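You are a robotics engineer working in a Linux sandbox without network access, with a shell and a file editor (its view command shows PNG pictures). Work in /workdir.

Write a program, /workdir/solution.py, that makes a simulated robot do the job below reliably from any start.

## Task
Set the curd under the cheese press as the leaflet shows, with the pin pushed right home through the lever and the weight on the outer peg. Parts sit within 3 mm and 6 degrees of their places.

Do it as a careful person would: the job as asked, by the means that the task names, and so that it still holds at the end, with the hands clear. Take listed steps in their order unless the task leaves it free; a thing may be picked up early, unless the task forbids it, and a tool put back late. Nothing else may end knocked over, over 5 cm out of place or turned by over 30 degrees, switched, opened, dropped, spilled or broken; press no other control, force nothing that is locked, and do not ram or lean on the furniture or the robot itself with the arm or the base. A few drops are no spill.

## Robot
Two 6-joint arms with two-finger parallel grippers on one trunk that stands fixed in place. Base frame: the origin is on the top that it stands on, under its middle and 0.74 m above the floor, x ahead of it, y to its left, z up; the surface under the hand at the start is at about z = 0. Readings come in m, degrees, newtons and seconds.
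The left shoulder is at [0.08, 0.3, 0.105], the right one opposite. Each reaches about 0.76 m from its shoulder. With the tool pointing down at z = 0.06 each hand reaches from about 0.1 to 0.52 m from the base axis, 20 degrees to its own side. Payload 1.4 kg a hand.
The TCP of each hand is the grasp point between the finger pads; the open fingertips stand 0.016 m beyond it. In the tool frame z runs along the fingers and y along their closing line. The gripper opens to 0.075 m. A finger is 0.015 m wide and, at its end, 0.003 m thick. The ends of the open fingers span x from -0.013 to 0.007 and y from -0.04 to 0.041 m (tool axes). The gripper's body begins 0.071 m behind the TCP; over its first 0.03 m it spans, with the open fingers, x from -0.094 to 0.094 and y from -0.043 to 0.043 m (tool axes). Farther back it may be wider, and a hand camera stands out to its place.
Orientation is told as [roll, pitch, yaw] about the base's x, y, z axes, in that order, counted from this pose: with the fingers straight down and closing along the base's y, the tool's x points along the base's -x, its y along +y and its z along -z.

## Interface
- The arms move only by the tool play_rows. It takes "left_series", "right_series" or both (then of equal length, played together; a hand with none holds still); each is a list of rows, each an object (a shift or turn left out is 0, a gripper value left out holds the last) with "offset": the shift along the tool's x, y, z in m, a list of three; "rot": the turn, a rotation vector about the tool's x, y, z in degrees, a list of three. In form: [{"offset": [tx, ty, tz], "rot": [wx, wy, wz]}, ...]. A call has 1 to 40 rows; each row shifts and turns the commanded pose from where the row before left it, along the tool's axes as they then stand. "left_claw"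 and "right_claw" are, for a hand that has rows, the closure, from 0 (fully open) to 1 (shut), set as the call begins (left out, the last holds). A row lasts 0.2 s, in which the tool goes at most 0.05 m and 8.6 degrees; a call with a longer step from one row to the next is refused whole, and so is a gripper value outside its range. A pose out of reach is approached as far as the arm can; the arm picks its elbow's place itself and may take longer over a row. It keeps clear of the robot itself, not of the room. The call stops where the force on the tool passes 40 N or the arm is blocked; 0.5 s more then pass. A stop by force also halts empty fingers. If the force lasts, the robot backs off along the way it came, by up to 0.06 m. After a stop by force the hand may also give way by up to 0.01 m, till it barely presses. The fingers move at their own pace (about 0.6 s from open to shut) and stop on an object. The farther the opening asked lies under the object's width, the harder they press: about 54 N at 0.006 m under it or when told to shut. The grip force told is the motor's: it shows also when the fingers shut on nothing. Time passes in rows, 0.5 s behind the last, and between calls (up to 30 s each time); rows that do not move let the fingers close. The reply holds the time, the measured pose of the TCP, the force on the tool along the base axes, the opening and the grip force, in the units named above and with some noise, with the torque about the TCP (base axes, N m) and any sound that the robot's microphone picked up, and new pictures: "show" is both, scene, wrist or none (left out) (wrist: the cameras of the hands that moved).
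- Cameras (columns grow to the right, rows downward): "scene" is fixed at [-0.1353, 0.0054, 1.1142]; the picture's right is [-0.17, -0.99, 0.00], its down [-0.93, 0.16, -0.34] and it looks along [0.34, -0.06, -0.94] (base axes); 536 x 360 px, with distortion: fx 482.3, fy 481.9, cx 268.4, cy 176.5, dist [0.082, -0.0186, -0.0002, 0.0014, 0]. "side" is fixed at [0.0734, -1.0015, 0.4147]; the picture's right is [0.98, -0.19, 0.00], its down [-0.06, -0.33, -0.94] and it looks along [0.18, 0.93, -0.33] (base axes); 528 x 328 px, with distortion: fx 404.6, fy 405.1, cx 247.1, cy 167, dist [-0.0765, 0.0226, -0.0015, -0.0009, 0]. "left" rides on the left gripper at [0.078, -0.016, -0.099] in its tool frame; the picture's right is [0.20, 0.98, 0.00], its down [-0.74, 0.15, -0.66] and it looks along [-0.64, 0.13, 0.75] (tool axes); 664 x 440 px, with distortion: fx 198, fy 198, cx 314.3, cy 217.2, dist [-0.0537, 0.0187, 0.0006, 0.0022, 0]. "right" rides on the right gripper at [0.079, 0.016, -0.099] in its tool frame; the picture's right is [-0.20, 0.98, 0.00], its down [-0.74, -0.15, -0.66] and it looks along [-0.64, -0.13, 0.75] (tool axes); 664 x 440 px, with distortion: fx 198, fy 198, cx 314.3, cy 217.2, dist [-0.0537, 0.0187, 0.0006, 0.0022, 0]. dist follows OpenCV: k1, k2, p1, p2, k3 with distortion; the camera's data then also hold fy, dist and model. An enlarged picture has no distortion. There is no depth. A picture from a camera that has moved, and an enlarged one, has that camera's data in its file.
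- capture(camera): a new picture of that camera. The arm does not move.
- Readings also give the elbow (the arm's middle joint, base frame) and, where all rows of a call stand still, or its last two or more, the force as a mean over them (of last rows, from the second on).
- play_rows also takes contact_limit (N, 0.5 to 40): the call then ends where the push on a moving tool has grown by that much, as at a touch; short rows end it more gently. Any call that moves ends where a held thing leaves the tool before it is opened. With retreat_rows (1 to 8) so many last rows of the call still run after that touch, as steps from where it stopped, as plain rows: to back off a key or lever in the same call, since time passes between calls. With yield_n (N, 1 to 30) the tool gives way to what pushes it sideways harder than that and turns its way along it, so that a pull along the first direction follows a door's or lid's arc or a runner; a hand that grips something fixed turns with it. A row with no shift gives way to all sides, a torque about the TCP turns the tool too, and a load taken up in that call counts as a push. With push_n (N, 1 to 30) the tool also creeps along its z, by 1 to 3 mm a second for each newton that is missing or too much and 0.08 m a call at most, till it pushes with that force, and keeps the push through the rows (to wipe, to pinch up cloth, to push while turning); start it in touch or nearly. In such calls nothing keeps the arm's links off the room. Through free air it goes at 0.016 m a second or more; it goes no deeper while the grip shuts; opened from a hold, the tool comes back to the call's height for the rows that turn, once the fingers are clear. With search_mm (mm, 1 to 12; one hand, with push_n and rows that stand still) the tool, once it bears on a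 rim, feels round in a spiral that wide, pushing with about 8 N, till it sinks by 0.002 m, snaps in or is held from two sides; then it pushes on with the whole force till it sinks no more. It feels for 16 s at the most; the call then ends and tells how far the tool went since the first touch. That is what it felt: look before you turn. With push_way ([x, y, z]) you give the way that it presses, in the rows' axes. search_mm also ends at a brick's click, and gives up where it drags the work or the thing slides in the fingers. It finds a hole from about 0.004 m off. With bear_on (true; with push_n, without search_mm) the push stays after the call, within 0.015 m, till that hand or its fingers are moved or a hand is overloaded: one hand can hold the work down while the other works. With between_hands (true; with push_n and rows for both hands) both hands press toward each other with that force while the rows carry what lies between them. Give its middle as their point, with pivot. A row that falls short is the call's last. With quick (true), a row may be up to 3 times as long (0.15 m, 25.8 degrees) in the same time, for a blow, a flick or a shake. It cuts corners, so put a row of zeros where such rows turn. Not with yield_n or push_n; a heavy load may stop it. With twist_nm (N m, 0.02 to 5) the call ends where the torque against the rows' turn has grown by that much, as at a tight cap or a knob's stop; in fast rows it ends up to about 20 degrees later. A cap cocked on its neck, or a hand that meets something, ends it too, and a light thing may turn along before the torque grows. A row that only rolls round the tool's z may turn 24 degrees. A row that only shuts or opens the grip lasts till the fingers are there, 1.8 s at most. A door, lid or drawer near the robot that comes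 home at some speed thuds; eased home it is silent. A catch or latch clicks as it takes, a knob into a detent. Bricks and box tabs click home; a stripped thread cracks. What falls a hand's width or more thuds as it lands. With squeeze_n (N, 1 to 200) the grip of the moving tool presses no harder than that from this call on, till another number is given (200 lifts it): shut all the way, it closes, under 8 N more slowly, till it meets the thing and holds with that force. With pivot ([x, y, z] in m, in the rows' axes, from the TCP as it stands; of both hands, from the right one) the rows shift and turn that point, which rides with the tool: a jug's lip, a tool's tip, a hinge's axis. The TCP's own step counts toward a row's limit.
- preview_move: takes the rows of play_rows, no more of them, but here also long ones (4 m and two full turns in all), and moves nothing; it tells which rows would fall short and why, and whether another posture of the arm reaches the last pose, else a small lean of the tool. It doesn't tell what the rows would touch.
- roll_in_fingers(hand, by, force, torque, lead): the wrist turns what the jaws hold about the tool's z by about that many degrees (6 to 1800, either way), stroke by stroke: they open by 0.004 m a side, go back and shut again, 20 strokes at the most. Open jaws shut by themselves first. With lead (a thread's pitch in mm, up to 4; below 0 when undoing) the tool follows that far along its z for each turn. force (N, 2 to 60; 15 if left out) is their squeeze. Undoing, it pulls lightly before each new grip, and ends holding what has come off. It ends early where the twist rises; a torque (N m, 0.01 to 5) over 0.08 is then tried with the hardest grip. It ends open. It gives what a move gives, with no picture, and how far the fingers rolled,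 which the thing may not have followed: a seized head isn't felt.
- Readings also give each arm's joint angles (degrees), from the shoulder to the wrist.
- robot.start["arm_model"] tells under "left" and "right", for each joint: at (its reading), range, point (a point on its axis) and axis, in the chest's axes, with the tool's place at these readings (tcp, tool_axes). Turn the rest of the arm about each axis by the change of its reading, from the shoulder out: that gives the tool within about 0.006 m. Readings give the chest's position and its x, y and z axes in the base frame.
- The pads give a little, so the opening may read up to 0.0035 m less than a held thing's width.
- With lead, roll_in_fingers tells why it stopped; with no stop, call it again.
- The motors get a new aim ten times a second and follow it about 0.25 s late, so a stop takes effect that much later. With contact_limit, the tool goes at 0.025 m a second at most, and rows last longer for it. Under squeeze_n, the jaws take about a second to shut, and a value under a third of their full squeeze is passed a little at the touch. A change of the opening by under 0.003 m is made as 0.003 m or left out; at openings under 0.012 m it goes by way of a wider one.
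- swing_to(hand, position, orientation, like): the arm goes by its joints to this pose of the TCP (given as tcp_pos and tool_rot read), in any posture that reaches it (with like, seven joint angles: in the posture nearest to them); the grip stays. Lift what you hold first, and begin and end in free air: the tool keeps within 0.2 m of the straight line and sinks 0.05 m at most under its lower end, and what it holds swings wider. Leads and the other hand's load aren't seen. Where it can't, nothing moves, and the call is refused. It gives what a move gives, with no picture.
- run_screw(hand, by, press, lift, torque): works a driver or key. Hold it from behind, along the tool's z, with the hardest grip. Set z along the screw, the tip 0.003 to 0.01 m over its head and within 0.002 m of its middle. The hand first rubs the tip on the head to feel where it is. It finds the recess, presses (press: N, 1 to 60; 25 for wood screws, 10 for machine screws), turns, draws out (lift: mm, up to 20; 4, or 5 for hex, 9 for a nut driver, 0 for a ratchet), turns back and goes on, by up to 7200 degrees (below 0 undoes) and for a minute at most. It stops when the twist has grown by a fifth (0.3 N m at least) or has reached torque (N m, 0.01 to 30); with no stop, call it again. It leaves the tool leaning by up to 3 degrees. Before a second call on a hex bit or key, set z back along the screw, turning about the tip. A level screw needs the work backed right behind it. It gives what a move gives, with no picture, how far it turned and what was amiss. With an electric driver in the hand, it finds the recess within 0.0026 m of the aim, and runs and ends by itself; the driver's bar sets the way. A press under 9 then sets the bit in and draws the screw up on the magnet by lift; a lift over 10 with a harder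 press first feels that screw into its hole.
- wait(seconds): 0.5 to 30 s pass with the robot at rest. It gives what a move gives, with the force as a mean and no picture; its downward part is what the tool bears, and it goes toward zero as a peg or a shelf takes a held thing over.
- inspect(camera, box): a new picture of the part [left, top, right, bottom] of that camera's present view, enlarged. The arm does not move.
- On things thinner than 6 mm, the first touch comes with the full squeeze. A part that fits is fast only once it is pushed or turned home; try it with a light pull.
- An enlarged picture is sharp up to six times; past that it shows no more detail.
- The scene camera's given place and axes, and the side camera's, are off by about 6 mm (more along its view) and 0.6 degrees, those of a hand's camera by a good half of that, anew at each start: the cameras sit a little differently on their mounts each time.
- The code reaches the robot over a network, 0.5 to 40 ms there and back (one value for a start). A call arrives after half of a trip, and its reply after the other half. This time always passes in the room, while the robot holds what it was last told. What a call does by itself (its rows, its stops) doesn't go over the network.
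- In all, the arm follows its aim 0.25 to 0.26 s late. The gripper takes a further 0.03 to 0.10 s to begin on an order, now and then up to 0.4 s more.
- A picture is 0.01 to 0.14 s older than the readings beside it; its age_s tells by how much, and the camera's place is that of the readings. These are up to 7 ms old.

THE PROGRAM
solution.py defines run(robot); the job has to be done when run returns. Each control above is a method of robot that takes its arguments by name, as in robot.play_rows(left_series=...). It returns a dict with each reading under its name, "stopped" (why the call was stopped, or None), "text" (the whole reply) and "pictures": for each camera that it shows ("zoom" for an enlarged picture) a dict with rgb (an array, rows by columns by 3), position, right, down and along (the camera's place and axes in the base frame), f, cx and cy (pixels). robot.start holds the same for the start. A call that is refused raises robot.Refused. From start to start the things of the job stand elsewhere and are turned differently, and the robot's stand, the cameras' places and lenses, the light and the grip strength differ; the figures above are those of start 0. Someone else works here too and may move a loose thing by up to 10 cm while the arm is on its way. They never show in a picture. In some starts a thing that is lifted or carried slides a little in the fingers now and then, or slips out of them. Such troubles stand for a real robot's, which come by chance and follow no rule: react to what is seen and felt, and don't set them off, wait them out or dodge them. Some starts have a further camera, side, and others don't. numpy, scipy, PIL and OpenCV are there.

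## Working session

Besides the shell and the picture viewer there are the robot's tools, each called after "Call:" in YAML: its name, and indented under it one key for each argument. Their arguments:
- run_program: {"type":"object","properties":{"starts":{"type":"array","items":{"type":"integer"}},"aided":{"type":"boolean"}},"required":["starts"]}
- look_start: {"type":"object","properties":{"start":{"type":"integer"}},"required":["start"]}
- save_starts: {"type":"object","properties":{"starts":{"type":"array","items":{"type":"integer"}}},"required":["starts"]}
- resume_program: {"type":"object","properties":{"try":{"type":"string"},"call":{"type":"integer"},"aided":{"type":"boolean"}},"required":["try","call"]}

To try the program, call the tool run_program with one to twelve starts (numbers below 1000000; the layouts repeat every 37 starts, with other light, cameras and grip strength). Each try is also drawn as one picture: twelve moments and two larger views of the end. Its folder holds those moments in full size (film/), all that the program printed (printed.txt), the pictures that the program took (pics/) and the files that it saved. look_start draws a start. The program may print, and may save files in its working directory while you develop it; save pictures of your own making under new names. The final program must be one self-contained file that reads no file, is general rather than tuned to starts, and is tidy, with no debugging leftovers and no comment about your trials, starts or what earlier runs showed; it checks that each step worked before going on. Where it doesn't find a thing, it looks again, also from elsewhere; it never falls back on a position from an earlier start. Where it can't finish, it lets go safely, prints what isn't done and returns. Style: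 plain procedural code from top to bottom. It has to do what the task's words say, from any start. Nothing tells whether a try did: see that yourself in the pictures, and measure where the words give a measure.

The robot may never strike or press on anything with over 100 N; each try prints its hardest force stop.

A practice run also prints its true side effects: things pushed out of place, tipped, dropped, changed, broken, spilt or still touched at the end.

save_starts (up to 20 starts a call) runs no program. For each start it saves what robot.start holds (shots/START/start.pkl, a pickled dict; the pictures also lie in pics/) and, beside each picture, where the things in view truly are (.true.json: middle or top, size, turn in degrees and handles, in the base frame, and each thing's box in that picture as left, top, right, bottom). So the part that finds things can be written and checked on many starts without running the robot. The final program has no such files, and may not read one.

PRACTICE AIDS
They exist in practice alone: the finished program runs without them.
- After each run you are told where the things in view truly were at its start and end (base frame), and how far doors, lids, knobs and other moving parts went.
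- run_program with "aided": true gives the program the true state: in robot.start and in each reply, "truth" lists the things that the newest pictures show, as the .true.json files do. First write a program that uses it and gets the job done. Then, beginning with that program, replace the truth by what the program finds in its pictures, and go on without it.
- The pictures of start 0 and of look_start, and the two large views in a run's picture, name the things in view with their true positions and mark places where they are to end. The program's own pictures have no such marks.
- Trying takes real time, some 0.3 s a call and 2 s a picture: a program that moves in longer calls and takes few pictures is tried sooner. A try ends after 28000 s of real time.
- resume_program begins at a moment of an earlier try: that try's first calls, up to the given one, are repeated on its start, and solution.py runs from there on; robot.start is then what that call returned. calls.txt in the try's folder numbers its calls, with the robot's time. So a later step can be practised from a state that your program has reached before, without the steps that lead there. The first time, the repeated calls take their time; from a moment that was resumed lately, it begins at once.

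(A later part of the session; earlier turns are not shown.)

Call:
run_program:
  starts: [41,52,53,54,55,56,75,76,77,78,79,80]

```text
start 41: the program ran to its end; ended at 571 s after 453 calls; force stops 0; side effects: none; picture: runs/033_start41/film.png
truly, at the start (base frame, m): whey dish middle [0.434, -0.104, 0.011], turned -94.0 degrees; cheese mould middle [0.384, 0.162, 0.035], turned -169.0 degrees; cheese curd middle [0.303, 0.336, 0.024], turned 34.0 degrees; wooden follower middle [0.333, -0.422, 0.018], turned -57.0 degrees; push rod middle [0.568, -0.278, 0.022], turned 160.0 degrees; press lever middle [0.45, -0.419, 0.035], turned -97.0 degrees; pivot pin middle [0.365, -0.261, 0.01], turned 57.0 degrees; iron weight middle [0.208, -0.301, 0.023], turned 106.0 degrees; pin rest middle [0.35, -0.325, 0.014], turned -90.0 degrees; lever rest middle [0.45, -0.421, 0.007], turned -97.0 degrees; curd slate middle [0.275, 0.245, 0.004], turned -90.0 degrees; rod rest middle [0.255, -0.415, 0.01], turned -90.0 degrees; ripening cheese middle [0.65, -0.465, 0.034], turned -90.0 degrees; ripening cheese middle [0.65, -0.54, 0.034], turned -90.0 degrees; leaflet middle [0.647, 0.026, 0.133], turned -89.0 degrees; ripening slats middle [0.65, -0.54, 0.007], turned -90.0 degrees
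truly, at the end (base frame, m): whey dish middle [0.3, -0.085, 0.031], turned -22.0 degrees; cheese mould middle [0.3, -0.085, 0.059], turned 147.0 degrees; cheese curd middle [0.299, -0.085, 0.048], turned 63.0 degrees; wooden follower middle [0.299, -0.084, 0.09], turned 17.0 degrees; push rod middle [0.299, -0.084, 0.116], turned -155.0 degrees; press lever middle [0.3, -0.103, 0.158], turned -90.0 degrees; pivot pin middle [0.292, 0.005, 0.15], turned -89.0 degrees; iron weight middle [0.299, -0.206, 0.182], turned -180.0 degrees
The curd is under the press.

start 52: the program ran to its end; ended at 571 s after 452 calls; force stops 0; side effects: none; picture: runs/033_start52/film.png
truly, at the start (base frame, m): whey dish middle [0.418, 0.399, 0.011], turned -133.0 degrees; cheese mould middle [0.169, 0.511, 0.035], turned -71.0 degrees; cheese curd middle [0.051, 0.512, 0.024], turned 111.0 degrees; wooden follower middle [0.436, 0.215, 0.018], turned 76.0 degrees; push rod middle [0.182, 0.014, 0.022], turned -48.0 degrees; press lever middle [0.52, 0.013, 0.021], turned -76.0 degrees; pivot pin middle [0.419, 0.017, 0.01], turned -157.0 degrees; iron weight middle [0.352, -0.053, 0.023], turned -111.0 degrees; leaflet middle [0.618, 0.415, 0.133], turned -91.0 degrees; pin rest middle [0.35, 0.075, 0.014], turned -90.0 degrees; ripening cheese middle [0.65, -0.215, 0.034], turned -90.0 degrees; ripening cheese middle [0.65, -0.14, 0.034], turned -90.0 degrees; ripening slats middle [0.65, -0.14, 0.007], turned -90.0 degrees; lever rest middle [0.445, 0.0, 0.007], turned -90.0 degrees; rod rest middle [0.255, -0.015, 0.01], turned -90.0 degrees; ripening cheese middle [0.65, -0.065, 0.034], turned -90.0 degrees
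truly, at the end (base frame, m): whey dish middle [0.3, 0.315, 0.031], turned -180.0 degrees; cheese mould middle [0.3, 0.316, 0.059], turned 19.0 degrees; cheese curd middle [0.301, 0.315, 0.048], turned 66.0 degrees; wooden follower middle [0.3, 0.315, 0.09], turned 106.0 degrees; push rod middle [0.299, 0.315, 0.116], turned 12.0 degrees; press lever middle [0.3, 0.297, 0.158], turned -90.0 degrees; pivot pin middle [0.293, 0.405, 0.15], turned -89.0 degrees; iron weight middle [0.301, 0.194, 0.182], turned -96.0 degrees
Trouble: stopped in row 8 (left hand): the held thing left the tool; the commanded pose is now the measured one
The curd is under the press.

start 53: the program ran to its end; ended at 648 s after 534 calls; force stops 0; side effects: none; picture: runs/033_start53/film.png
truly, at the start (base frame, m): whey dish middle [0.416, 0.334, 0.011], turned -86.0 degrees; cheese mould middle [0.229, 0.257, 0.035], turned -170.0 degrees; cheese curd middle [0.094, 0.066, 0.024], turned 26.0 degrees; wooden follower middle [0.17, -0.055, 0.018], turned -48.0 degrees; push rod middle [0.406, -0.371, 0.022], turned 84.0 degrees; press lever middle [0.497, -0.121, 0.021], turned 102.0 degrees; pivot pin middle [0.381, -0.135, 0.01], turned -102.0 degrees; iron weight middle [0.353, -0.267, 0.023], turned -119.0 degrees; lever rest middle [0.474, -0.23, 0.007], turned -86.0 degrees; rod rest middle [0.255, -0.265, 0.01], turned -90.0 degrees; pin rest middle [0.338, -0.158, 0.014], turned -112.0 degrees; curd slate middle [0.275, 0.395, 0.004], turned -90.0 degrees; ripening cheese middle [0.65, -0.315, 0.034], turned -90.0 degrees; ripening cheese middle [0.65, -0.39, 0.034], turned -90.0 degrees; ripening slats middle [0.65, -0.39, 0.007], turned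 -90.0 degrees; leaflet middle [0.652, 0.128, 0.133], turned -89.0 degrees
truly, at the end (base frame, m): whey dish middle [0.299, 0.065, 0.031], turned -136.0 degrees; cheese mould middle [0.299, 0.066, 0.059], turned 115.0 degrees; cheese curd middle [0.3, 0.067, 0.048], turned 116.0 degrees; wooden follower middle [0.299, 0.067, 0.09], turned 42.0 degrees; push rod middle [0.3, 0.066, 0.116], turned 159.0 degrees; press lever middle [0.3, 0.047, 0.158], turned -90.0 degrees; pivot pin middle [0.292, 0.155, 0.15], turned -90.0 degrees; iron weight middle [0.3, -0.055, 0.182], turned -89.0 degrees
Trouble: the lever cannot be put in as it is held
The curd is under the press.

start 54: the program ran to its end; ended at 663 s after 511 calls; force stops 0; side effects: none; picture: runs/033_start54/film.png
truly, at the start (base frame, m): whey dish middle [0.413, 0.249, 0.011], turned 21.0 degrees; cheese mould middle [0.163, 0.085, 0.035], turned -117.0 degrees; cheese curd middle [0.202, 0.179, 0.024], turned -105.0 degrees; wooden follower middle [0.255, -0.426, 0.018], turned -130.0 degrees; push rod middle [0.184, -0.003, 0.022], turned 88.0 degrees; press lever middle [0.472, -0.105, 0.028], turned 91.0 degrees; pivot pin middle [0.354, -0.154, 0.01], turned -73.0 degrees; iron weight middle [0.221, -0.202, 0.023], turned 83.0 degrees; lever rest middle [0.44, -0.281, 0.007], turned -99.0 degrees; pin rest middle [0.35, -0.225, 0.014], turned -90.0 degrees; curd slate middle [0.275, 0.345, 0.004], turned -90.0 degrees; rod rest middle [0.255, -0.315, 0.01], turned -90.0 degrees; ripening cheese middle [0.65, -0.365, 0.034], turned -90.0 degrees; ripening cheese middle [0.65, -0.44, 0.034], turned -90.0 degrees; ripening slats middle [0.65, -0.44, 0.007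], turned -90.0 degrees; ripening cheese middle [0.65, -0.515, 0.034], turned -90.0 degrees
truly, at the end (base frame, m): whey dish middle [0.3, 0.015, 0.031], turned -9.0 degrees; cheese mould middle [0.3, 0.015, 0.059], turned -131.0 degrees; cheese curd middle [0.3, 0.015, 0.048], turned -105.0 degrees; wooden follower middle [0.3, 0.013, 0.09], turned -42.0 degrees; push rod middle [0.3, 0.013, 0.116], turned 73.0 degrees; press lever middle [0.3, -0.003, 0.158], turned -90.0 degrees; pivot pin middle [0.292, 0.105, 0.15], turned -89.0 degrees; iron weight middle [0.3, -0.106, 0.183], turned 53.0 degrees
Trouble: stopped in row 4 (right hand): the held thing left the tool; the commanded pose is now the measured one
The curd is under the press.

start 55: the program ran to its end; ended at 627 s after 475 calls; force stops 0; side effects: none; picture: runs/033_start55/film.png
truly, at the start (base frame, m): whey dish middle [0.156, 0.049, 0.011], turned 0.0 degrees; cheese mould middle [0.463, -0.184, 0.035], turned -173.0 degrees; cheese curd middle [0.37, 0.122, 0.024], turned 100.0 degrees; wooden follower middle [0.157, -0.231, 0.018], turned -138.0 degrees; push rod middle [0.163, -0.471, 0.022], turned -127.0 degrees; press lever middle [0.514, -0.506, 0.021], turned -84.0 degrees; pivot pin middle [0.293, -0.412, 0.01], turned 34.0 degrees; iron weight middle [0.357, -0.55, 0.023], turned 91.0 degrees; rod rest middle [0.255, -0.515, 0.01], turned -90.0 degrees; curd slate middle [0.275, 0.145, 0.004], turned -90.0 degrees; pin rest middle [0.317, -0.382, 0.014], turned -95.0 degrees; lever rest middle [0.445, -0.5, 0.007], turned -90.0 degrees
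truly, at the end (base frame, m): whey dish middle [0.299, -0.185, 0.031], turned -31.0 degrees; cheese mould middle [0.299, -0.185, 0.059], turned -114.0 degrees; cheese curd middle [0.3, -0.186, 0.048], turned 85.0 degrees; wooden follower middle [0.299, -0.184, 0.09], turned 43.0 degrees; push rod middle [0.299, -0.185, 0.116], turned -69.0 degrees; press lever middle [0.3, -0.203, 0.158], turned -90.0 degrees; pivot pin middle [0.292, -0.095, 0.15], turned -90.0 degrees; iron weight middle [0.301, -0.306, 0.182], turned 135.0 degrees
The curd is under the press.

start 56: the program ran to its end; ended at 490 s after 385 calls; force stops 0; side effects: none; picture: runs/033_start56/film.png
truly, at the start (base frame, m): whey dish middle [0.411, 0.295, 0.011], turned -116.0 degrees; cheese mould middle [0.152, 0.078, 0.035], turned 115.0 degrees; cheese curd middle [0.176, 0.239, 0.024], turned 80.0 degrees; wooden follower middle [0.472, 0.069, 0.018], turned 92.0 degrees; push rod middle [0.398, -0.104, 0.022], turned -37.0 degrees; press lever middle [0.426, -0.346, 0.031], turned -108.0 degrees; pivot pin middle [0.464, -0.098, 0.01], turned 14.0 degrees; iron weight middle [0.234, -0.183, 0.023], turned -7.0 degrees; lever rest middle [0.399, -0.305, 0.007], turned -97.0 degrees; pin rest middle [0.35, -0.175, 0.014], turned -90.0 degrees; rod rest middle [0.255, -0.265, 0.01], turned -90.0 degrees; curd slate middle [0.275, 0.395, 0.004], turned -90.0 degrees; ripening cheese middle [0.65, -0.315, 0.034], turned -90.0 degrees; ripening cheese middle [0.65, -0.39, 0.034], turned -90.0 degrees; ripening slats middle [0.65, -0.39, 0.007], turned -90.0 degrees; ripening cheese middle [0.65, -0.465, 0.034], turned -90.0 degrees
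truly, at the end (base frame, m): whey dish middle [0.301, 0.066, 0.031], turned -165.0 degrees; cheese mould middle [0.3, 0.066, 0.059], turned -67.0 degrees; cheese curd middle [0.299, 0.067, 0.048], turned 62.0 degrees; wooden follower middle [0.299, 0.065, 0.09], turned 106.0 degrees; push rod middle [0.299, 0.065, 0.116], turned -7.0 degrees; press lever middle [0.3, 0.047, 0.158], turned -90.0 degrees; pivot pin middle [0.292, 0.155, 0.15], turned -90.0 degrees; iron weight middle [0.3, -0.056, 0.182], turned -37.0 degrees
The curd is under the press.

start 75: the program ran to its end; ended at 487 s after 380 calls; force stops 0; side effects: none; picture: runs/033_start75/film.png
truly, at the start (base frame, m): whey dish middle [0.131, 0.133, 0.011], turned 6.0 degrees; cheese mould middle [0.154, -0.115, 0.035], turned -61.0 degrees; cheese curd middle [0.209, 0.368, 0.029], turned -110.0 degrees; wooden follower middle [0.158, -0.308, 0.018], turned 152.0 degrees; push rod middle [0.172, -0.003, 0.022], turned 17.0 degrees; press lever middle [0.461, -0.301, 0.035], turned -83.0 degrees; pivot pin middle [0.327, -0.314, 0.01], turned -24.0 degrees; iron weight middle [0.359, -0.448, 0.023], turned 143.0 degrees; lever rest middle [0.461, -0.304, 0.007], turned -83.0 degrees; pin rest middle [0.35, -0.225, 0.014], turned -90.0 degrees; rod rest middle [0.255, -0.315, 0.01], turned -90.0 degrees; curd slate middle [0.262, 0.363, 0.004], turned -90.0 degrees; ripening cheese middle [0.65, -0.365, 0.034], turned -90.0 degrees; ripening cheese middle [0.65, -0.44, 0.034], turned -90.0 degrees; ripening slats middle [0.65, -0.44, 0.007], turned -90.0 degrees; leaflet middle [0.612, 0.062, 0.133], turned -87.0 degrees
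truly, at the end (base frame, m): whey dish middle [0.3, 0.016, 0.031], turned 4.0 degrees; cheese mould middle [0.3, 0.016, 0.059], turned 104.0 degrees; cheese curd middle [0.302, 0.017, 0.048], turned 93.0 degrees; wooden follower middle [0.299, 0.015, 0.09], turned 165.0 degrees; push rod middle [0.299, 0.015, 0.116], turned -12.0 degrees; press lever middle [0.3, -0.003, 0.158], turned -90.0 degrees; pivot pin middle [0.292, 0.105, 0.15], turned -90.0 degrees; iron weight middle [0.3, -0.107, 0.182], turned -143.0 degrees
The curd is under the press.

start 76: the program ran to its end; ended at 585 s after 438 calls; force stops 0; side effects: none; picture: runs/033_start76/film.png
truly, at the start (base frame, m): whey dish middle [0.396, 0.253, 0.011], turned 70.0 degrees; cheese mould middle [0.346, 0.131, 0.035], turned 158.0 degrees; cheese curd middle [0.092, 0.104, 0.024], turned -61.0 degrees; wooden follower middle [0.152, -0.141, 0.018], turned 131.0 degrees; push rod middle [0.155, -0.489, 0.022], turned -29.0 degrees; press lever middle [0.556, -0.384, 0.026], turned 1.0 degrees; pivot pin middle [0.299, -0.32, 0.01], turned 1.0 degrees; iron weight middle [0.337, -0.528, 0.023], turned -130.0 degrees; pin rest middle [0.35, -0.325, 0.014], turned -90.0 degrees; curd slate middle [0.275, 0.245, 0.004], turned -90.0 degrees; lever rest middle [0.479, -0.417, 0.007], turned -84.0 degrees; rod rest middle [0.255, -0.415, 0.01], turned -90.0 degrees; leaflet middle [0.575, -0.065, 0.133], turned -101.0 degrees; ripening cheese middle [0.65, -0.465, 0.034], turned -90.0 degrees; ripening cheese middle [0.65, -0.54, 0.034], turned -90.0 degrees; ripening slats middle [0.65, -0.54, 0.007], turned -90.0 degrees
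truly, at the end (base frame, m): whey dish middle [0.3, -0.085, 0.031], turned 82.0 degrees; cheese mould middle [0.3, -0.084, 0.059], turned -83.0 degrees; cheese curd middle [0.301, -0.085, 0.048], turned -122.0 degrees; wooden follower middle [0.3, -0.084, 0.09], turned 100.0 degrees; push rod middle [0.3, -0.083, 0.116], turned 62.0 degrees; press lever middle [0.3, -0.103, 0.158], turned -90.0 degrees; pivot pin middle [0.292, 0.005, 0.15], turned -89.0 degrees; iron weight middle [0.301, -0.206, 0.182], turned -55.0 degrees
The curd is under the press.

start 77: the program ran to its end; ended at 512 s after 423 calls; force stops 0; side effects: none; picture: runs/033_start77/film.png
truly, at the start (base frame, m): whey dish middle [0.412, 0.277, 0.011], turned -5.0 degrees; cheese mould middle [0.465, 0.023, 0.035], turned -73.0 degrees; cheese curd middle [0.132, 0.15, 0.024], turned -3.0 degrees; wooden follower middle [0.168, 0.011, 0.018], turned 17.0 degrees; push rod middle [0.133, -0.08, 0.022], turned 125.0 degrees; press lever middle [0.473, -0.23, 0.033], turned 96.0 degrees; pivot pin middle [0.427, -0.357, 0.015], turned -121.0 degrees; iron weight middle [0.17, -0.244, 0.023], turned -17.0 degrees; lever rest middle [0.454, -0.287, 0.007], turned -84.0 degrees; pin rest middle [0.35, -0.175, 0.014], turned -90.0 degrees; rod rest middle [0.255, -0.265, 0.01], turned -90.0 degrees; curd slate middle [0.275, 0.395, 0.004], turned -90.0 degrees; ripening cheese middle [0.65, -0.315, 0.034], turned -90.0 degrees; leaflet middle [0.64, 0.135, 0.133], turned -86.0 degrees; ripening cheese middle [0.65, -0.39, 0.034], turned -90.0 degrees; ripening slats middle [0.65, -0.39, 0.007], turned -90.0 degrees
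truly, at the end (base frame, m): whey dish middle [0.3, 0.066, 0.031], turned -30.0 degrees; cheese mould middle [0.3, 0.066, 0.059], turned -72.0 degrees; cheese curd middle [0.302, 0.067, 0.048], turned 24.0 degrees; wooden follower middle [0.3, 0.067, 0.09], turned 107.0 degrees; push rod middle [0.299, 0.067, 0.116], turned 154.0 degrees; press lever middle [0.301, 0.047, 0.158], turned -90.0 degrees; pivot pin middle [0.292, 0.155, 0.15], turned -89.0 degrees; iron weight middle [0.302, -0.057, 0.183], turned 58.0 degrees
The curd is under the press.

start 78: the program ran to its end; ended at 562 s after 435 calls; force stops 0; side effects: none; picture: runs/033_start78/film.png
truly, at the start (base frame, m): whey dish middle [0.434, -0.104, 0.011], turned -94.0 degrees; cheese mould middle [0.384, 0.162, 0.035], turned -169.0 degrees; cheese curd middle [0.303, 0.336, 0.024], turned 34.0 degrees; wooden follower middle [0.333, -0.422, 0.018], turned -57.0 degrees; push rod middle [0.568, -0.278, 0.022], turned 160.0 degrees; press lever middle [0.45, -0.419, 0.035], turned -97.0 degrees; pivot pin middle [0.365, -0.261, 0.01], turned 57.0 degrees; iron weight middle [0.208, -0.301, 0.023], turned 106.0 degrees; pin rest middle [0.35, -0.325, 0.014], turned -90.0 degrees; lever rest middle [0.45, -0.421, 0.007], turned -97.0 degrees; curd slate middle [0.275, 0.245, 0.004], turned -90.0 degrees; rod rest middle [0.255, -0.415, 0.01], turned -90.0 degrees; ripening cheese middle [0.65, -0.465, 0.034], turned -90.0 degrees; ripening cheese middle [0.65, -0.54, 0.034], turned -90.0 degrees; leaflet middle [0.647, 0.026, 0.133], turned -89.0 degrees; ripening slats middle [0.65, -0.54, 0.007], turned -90.0 degrees
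truly, at the end (base frame, m): whey dish middle [0.299, -0.085, 0.031], turned -37.0 degrees; cheese mould middle [0.3, -0.085, 0.059], turned 161.0 degrees; cheese curd middle [0.299, -0.085, 0.048], turned -12.0 degrees; wooden follower middle [0.3, -0.084, 0.09], turned 18.0 degrees; push rod middle [0.299, -0.084, 0.116], turned -155.0 degrees; press lever middle [0.3, -0.103, 0.158], turned -90.0 degrees; pivot pin middle [0.292, 0.005, 0.15], turned -90.0 degrees; iron weight middle [0.3, -0.206, 0.182], turned -180.0 degrees
The curd is under the press.

start 79: the program ran to its end; ended at 515 s after 405 calls; force stops 0; side effects: none; picture: runs/033_start79/film.png
truly, at the start (base frame, m): whey dish middle [0.402, 0.128, 0.011], turned 104.0 degrees; cheese mould middle [0.186, 0.069, 0.035], turned -93.0 degrees; cheese curd middle [0.133, 0.153, 0.024], turned -67.0 degrees; wooden follower middle [0.135, -0.182, 0.018], turned -136.0 degrees; push rod middle [0.229, -0.497, 0.022], turned 118.0 degrees; press lever middle [0.448, -0.444, 0.035], turned -89.0 degrees; pivot pin middle [0.382, -0.164, 0.008], turned -14.0 degrees; iron weight middle [0.331, -0.412, 0.023], turned -163.0 degrees; pin rest middle [0.35, -0.325, 0.014], turned -90.0 degrees; curd slate middle [0.275, 0.245, 0.004], turned -90.0 degrees; lever rest middle [0.448, -0.446, 0.007], turned -89.0 degrees; rod rest middle [0.255, -0.415, 0.01], turned -90.0 degrees; leaflet middle [0.623, -0.107, 0.133], turned -81.0 degrees; ripening cheese middle [0.65, -0.465, 0.034], turned -90.0 degrees; ripening cheese middle [0.65, -0.54, 0.034], turned -90.0 degrees; ripening slats middle [0.65, -0.54, 0.007], turned -90.0 degrees
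truly, at the end (base frame, m): whey dish middle [0.3, -0.084, 0.031], turned 148.0 degrees; cheese mould middle [0.3, -0.084, 0.059], turned -94.0 degrees; cheese curd middle [0.299, -0.085, 0.048], turned -112.0 degrees; wooden follower middle [0.299, -0.085, 0.09], turned 0.0 degrees; push rod middle [0.299, -0.085, 0.116], turned -152.0 degrees; press lever middle [0.3, -0.103, 0.158], turned -90.0 degrees; pivot pin middle [0.292, 0.005, 0.15], turned 90.0 degrees; iron weight middle [0.3, -0.206, 0.182], turned -119.0 degrees
The curd is under the press.

start 80: the program ran to its end; ended at 657 s after 487 calls; force stops 0; side effects: none; picture: runs/033_start80/film.png
truly, at the start (base frame, m): whey dish middle [0.449, 0.037, 0.011], turned -89.0 degrees; cheese mould middle [0.13, 0.085, 0.035], turned 124.0 degrees; cheese curd middle [0.357, 0.29, 0.031], turned -113.0 degrees; wooden follower middle [0.128, -0.117, 0.018], turned 20.0 degrees; push rod middle [0.498, -0.229, 0.022], turned 50.0 degrees; press lever middle [0.426, -0.384, 0.035], turned -87.0 degrees; pivot pin middle [0.271, -0.228, 0.01], turned 117.0 degrees; iron weight middle [0.258, -0.461, 0.023], turned -45.0 degrees; curd slate middle [0.377, 0.308, 0.004], turned -119.0 degrees; pin rest middle [0.35, -0.275, 0.014], turned -90.0 degrees; lever rest middle [0.442, -0.398, 0.007], turned -83.0 degrees; rod rest middle [0.255, -0.365, 0.01], turned -90.0 degrees; ripening cheese middle [0.65, -0.415, 0.034], turned -90.0 degrees; ripening cheese middle [0.65, -0.49, 0.034], turned -90.0 degrees; ripening slats middle [0.65, -0.49, 0.007], turned -90.0 degrees; leaflet middle [0.643, 0.052, 0.133], turned -88.0 degrees
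truly, at the end (base frame, m): whey dish middle [0.299, -0.035, 0.031], turned 1.0 degrees; cheese mould middle [0.298, -0.034, 0.059], turned 110.0 degrees; cheese curd middle [0.297, -0.033, 0.048], turned -158.0 degrees; wooden follower middle [0.298, -0.035, 0.09], turned 65.0 degrees; push rod middle [0.297, -0.036, 0.116], turned 80.0 degrees; press lever middle [0.3, -0.053, 0.158], turned -90.0 degrees; pivot pin middle [0.292, 0.055, 0.15], turned -88.0 degrees; iron weight middle [0.3, -0.156, 0.182], turned 44.0 degrees
Trouble: the dish is not where it was
Trouble: the rod is not where it was
The curd is under the press.
```

```bash
cd /workdir; ls; ls src dev; wc -l src/*.py solution.py; cat dev/go.sh dev/build.sh; ls runs | tail -20
```

```text
dev
pics
runs
shots
solution.py
src
start0
dev:
ba.py
ba1.pkl
ba2.py
ba3.py
build.sh
e1.py
e2.py
e3.py
ed.py
err.py
err2.py
go.sh
gr.py
gr2.py
kin.py
lg.sh
load.py
log.txt
mk.sh
mot.py
r_all.py
r_dish.py
r_pin.py
refine.py
show.py
sn.py
surv.py
t_c.py
t_col.py
t_curd.py
t_err3.py
t_err4.py
t_f9.py
t_f9b.py
t_feet.py
t_g.py
t_host.py
t_lev.py
t_m2.py
t_map.py
t_mem.py
t_mem2.py
t_park.py
t_plan.py
t_post.py
t_rod.py
t_search.py
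t_seat.py
t_self.py
t_self2.py
t_self3.py
t_self4.py
t_self5.py
t_self6.py
t_self7.py
t_self8.py
t_tone.py
t_why.py
tl.py
tp.sh
views8.pkl
vis.py
x1.py
x2.py
x3.py
x4.py
x5.py
x6.py
x_lev.py
x_push.py
x_swing.py

src:
a_core.py
b_shapes.py
c_vision.py
d_arms.py
e_motion.py
f_search.py
g_survey.py
h_hand.py
i_plan.py
j_steps.py
y_debug.py
   151 src/a_core.py
   269 src/b_shapes.py
   172 src/c_vision.py
   142 src/d_arms.py
   208 src/e_motion.py
   191 src/f_search.py
    98 src/g_survey.py
   290 src/h_hand.py
   228 src/i_plan.py
   372 src/j_steps.py
    28 src/y_debug.py
  2150 solution.py
  4299 total
#!/bin/bash
# go.sh [resume pattern]
cd /workdir; dev/build.sh; echo "RESUME='$1'" >> solution.py; python -c "import ast;ast.parse(open('solution.py').read())"; python -m pyflakes solution.py 2>/dev/null
#!/bin/bash
# build.sh [extra dev file ...]
cd /workdir; cat src/[a-y]_*.py "$@" > solution.py
032_start44
032_start45
032_start46
032_start47
032_start48
032_start49
032_start50
032_start51
033_start41
033_start52
033_start53
033_start54
033_start55
033_start56
033_start75
033_start76
033_start77
033_start78
033_start79
033_start80
```

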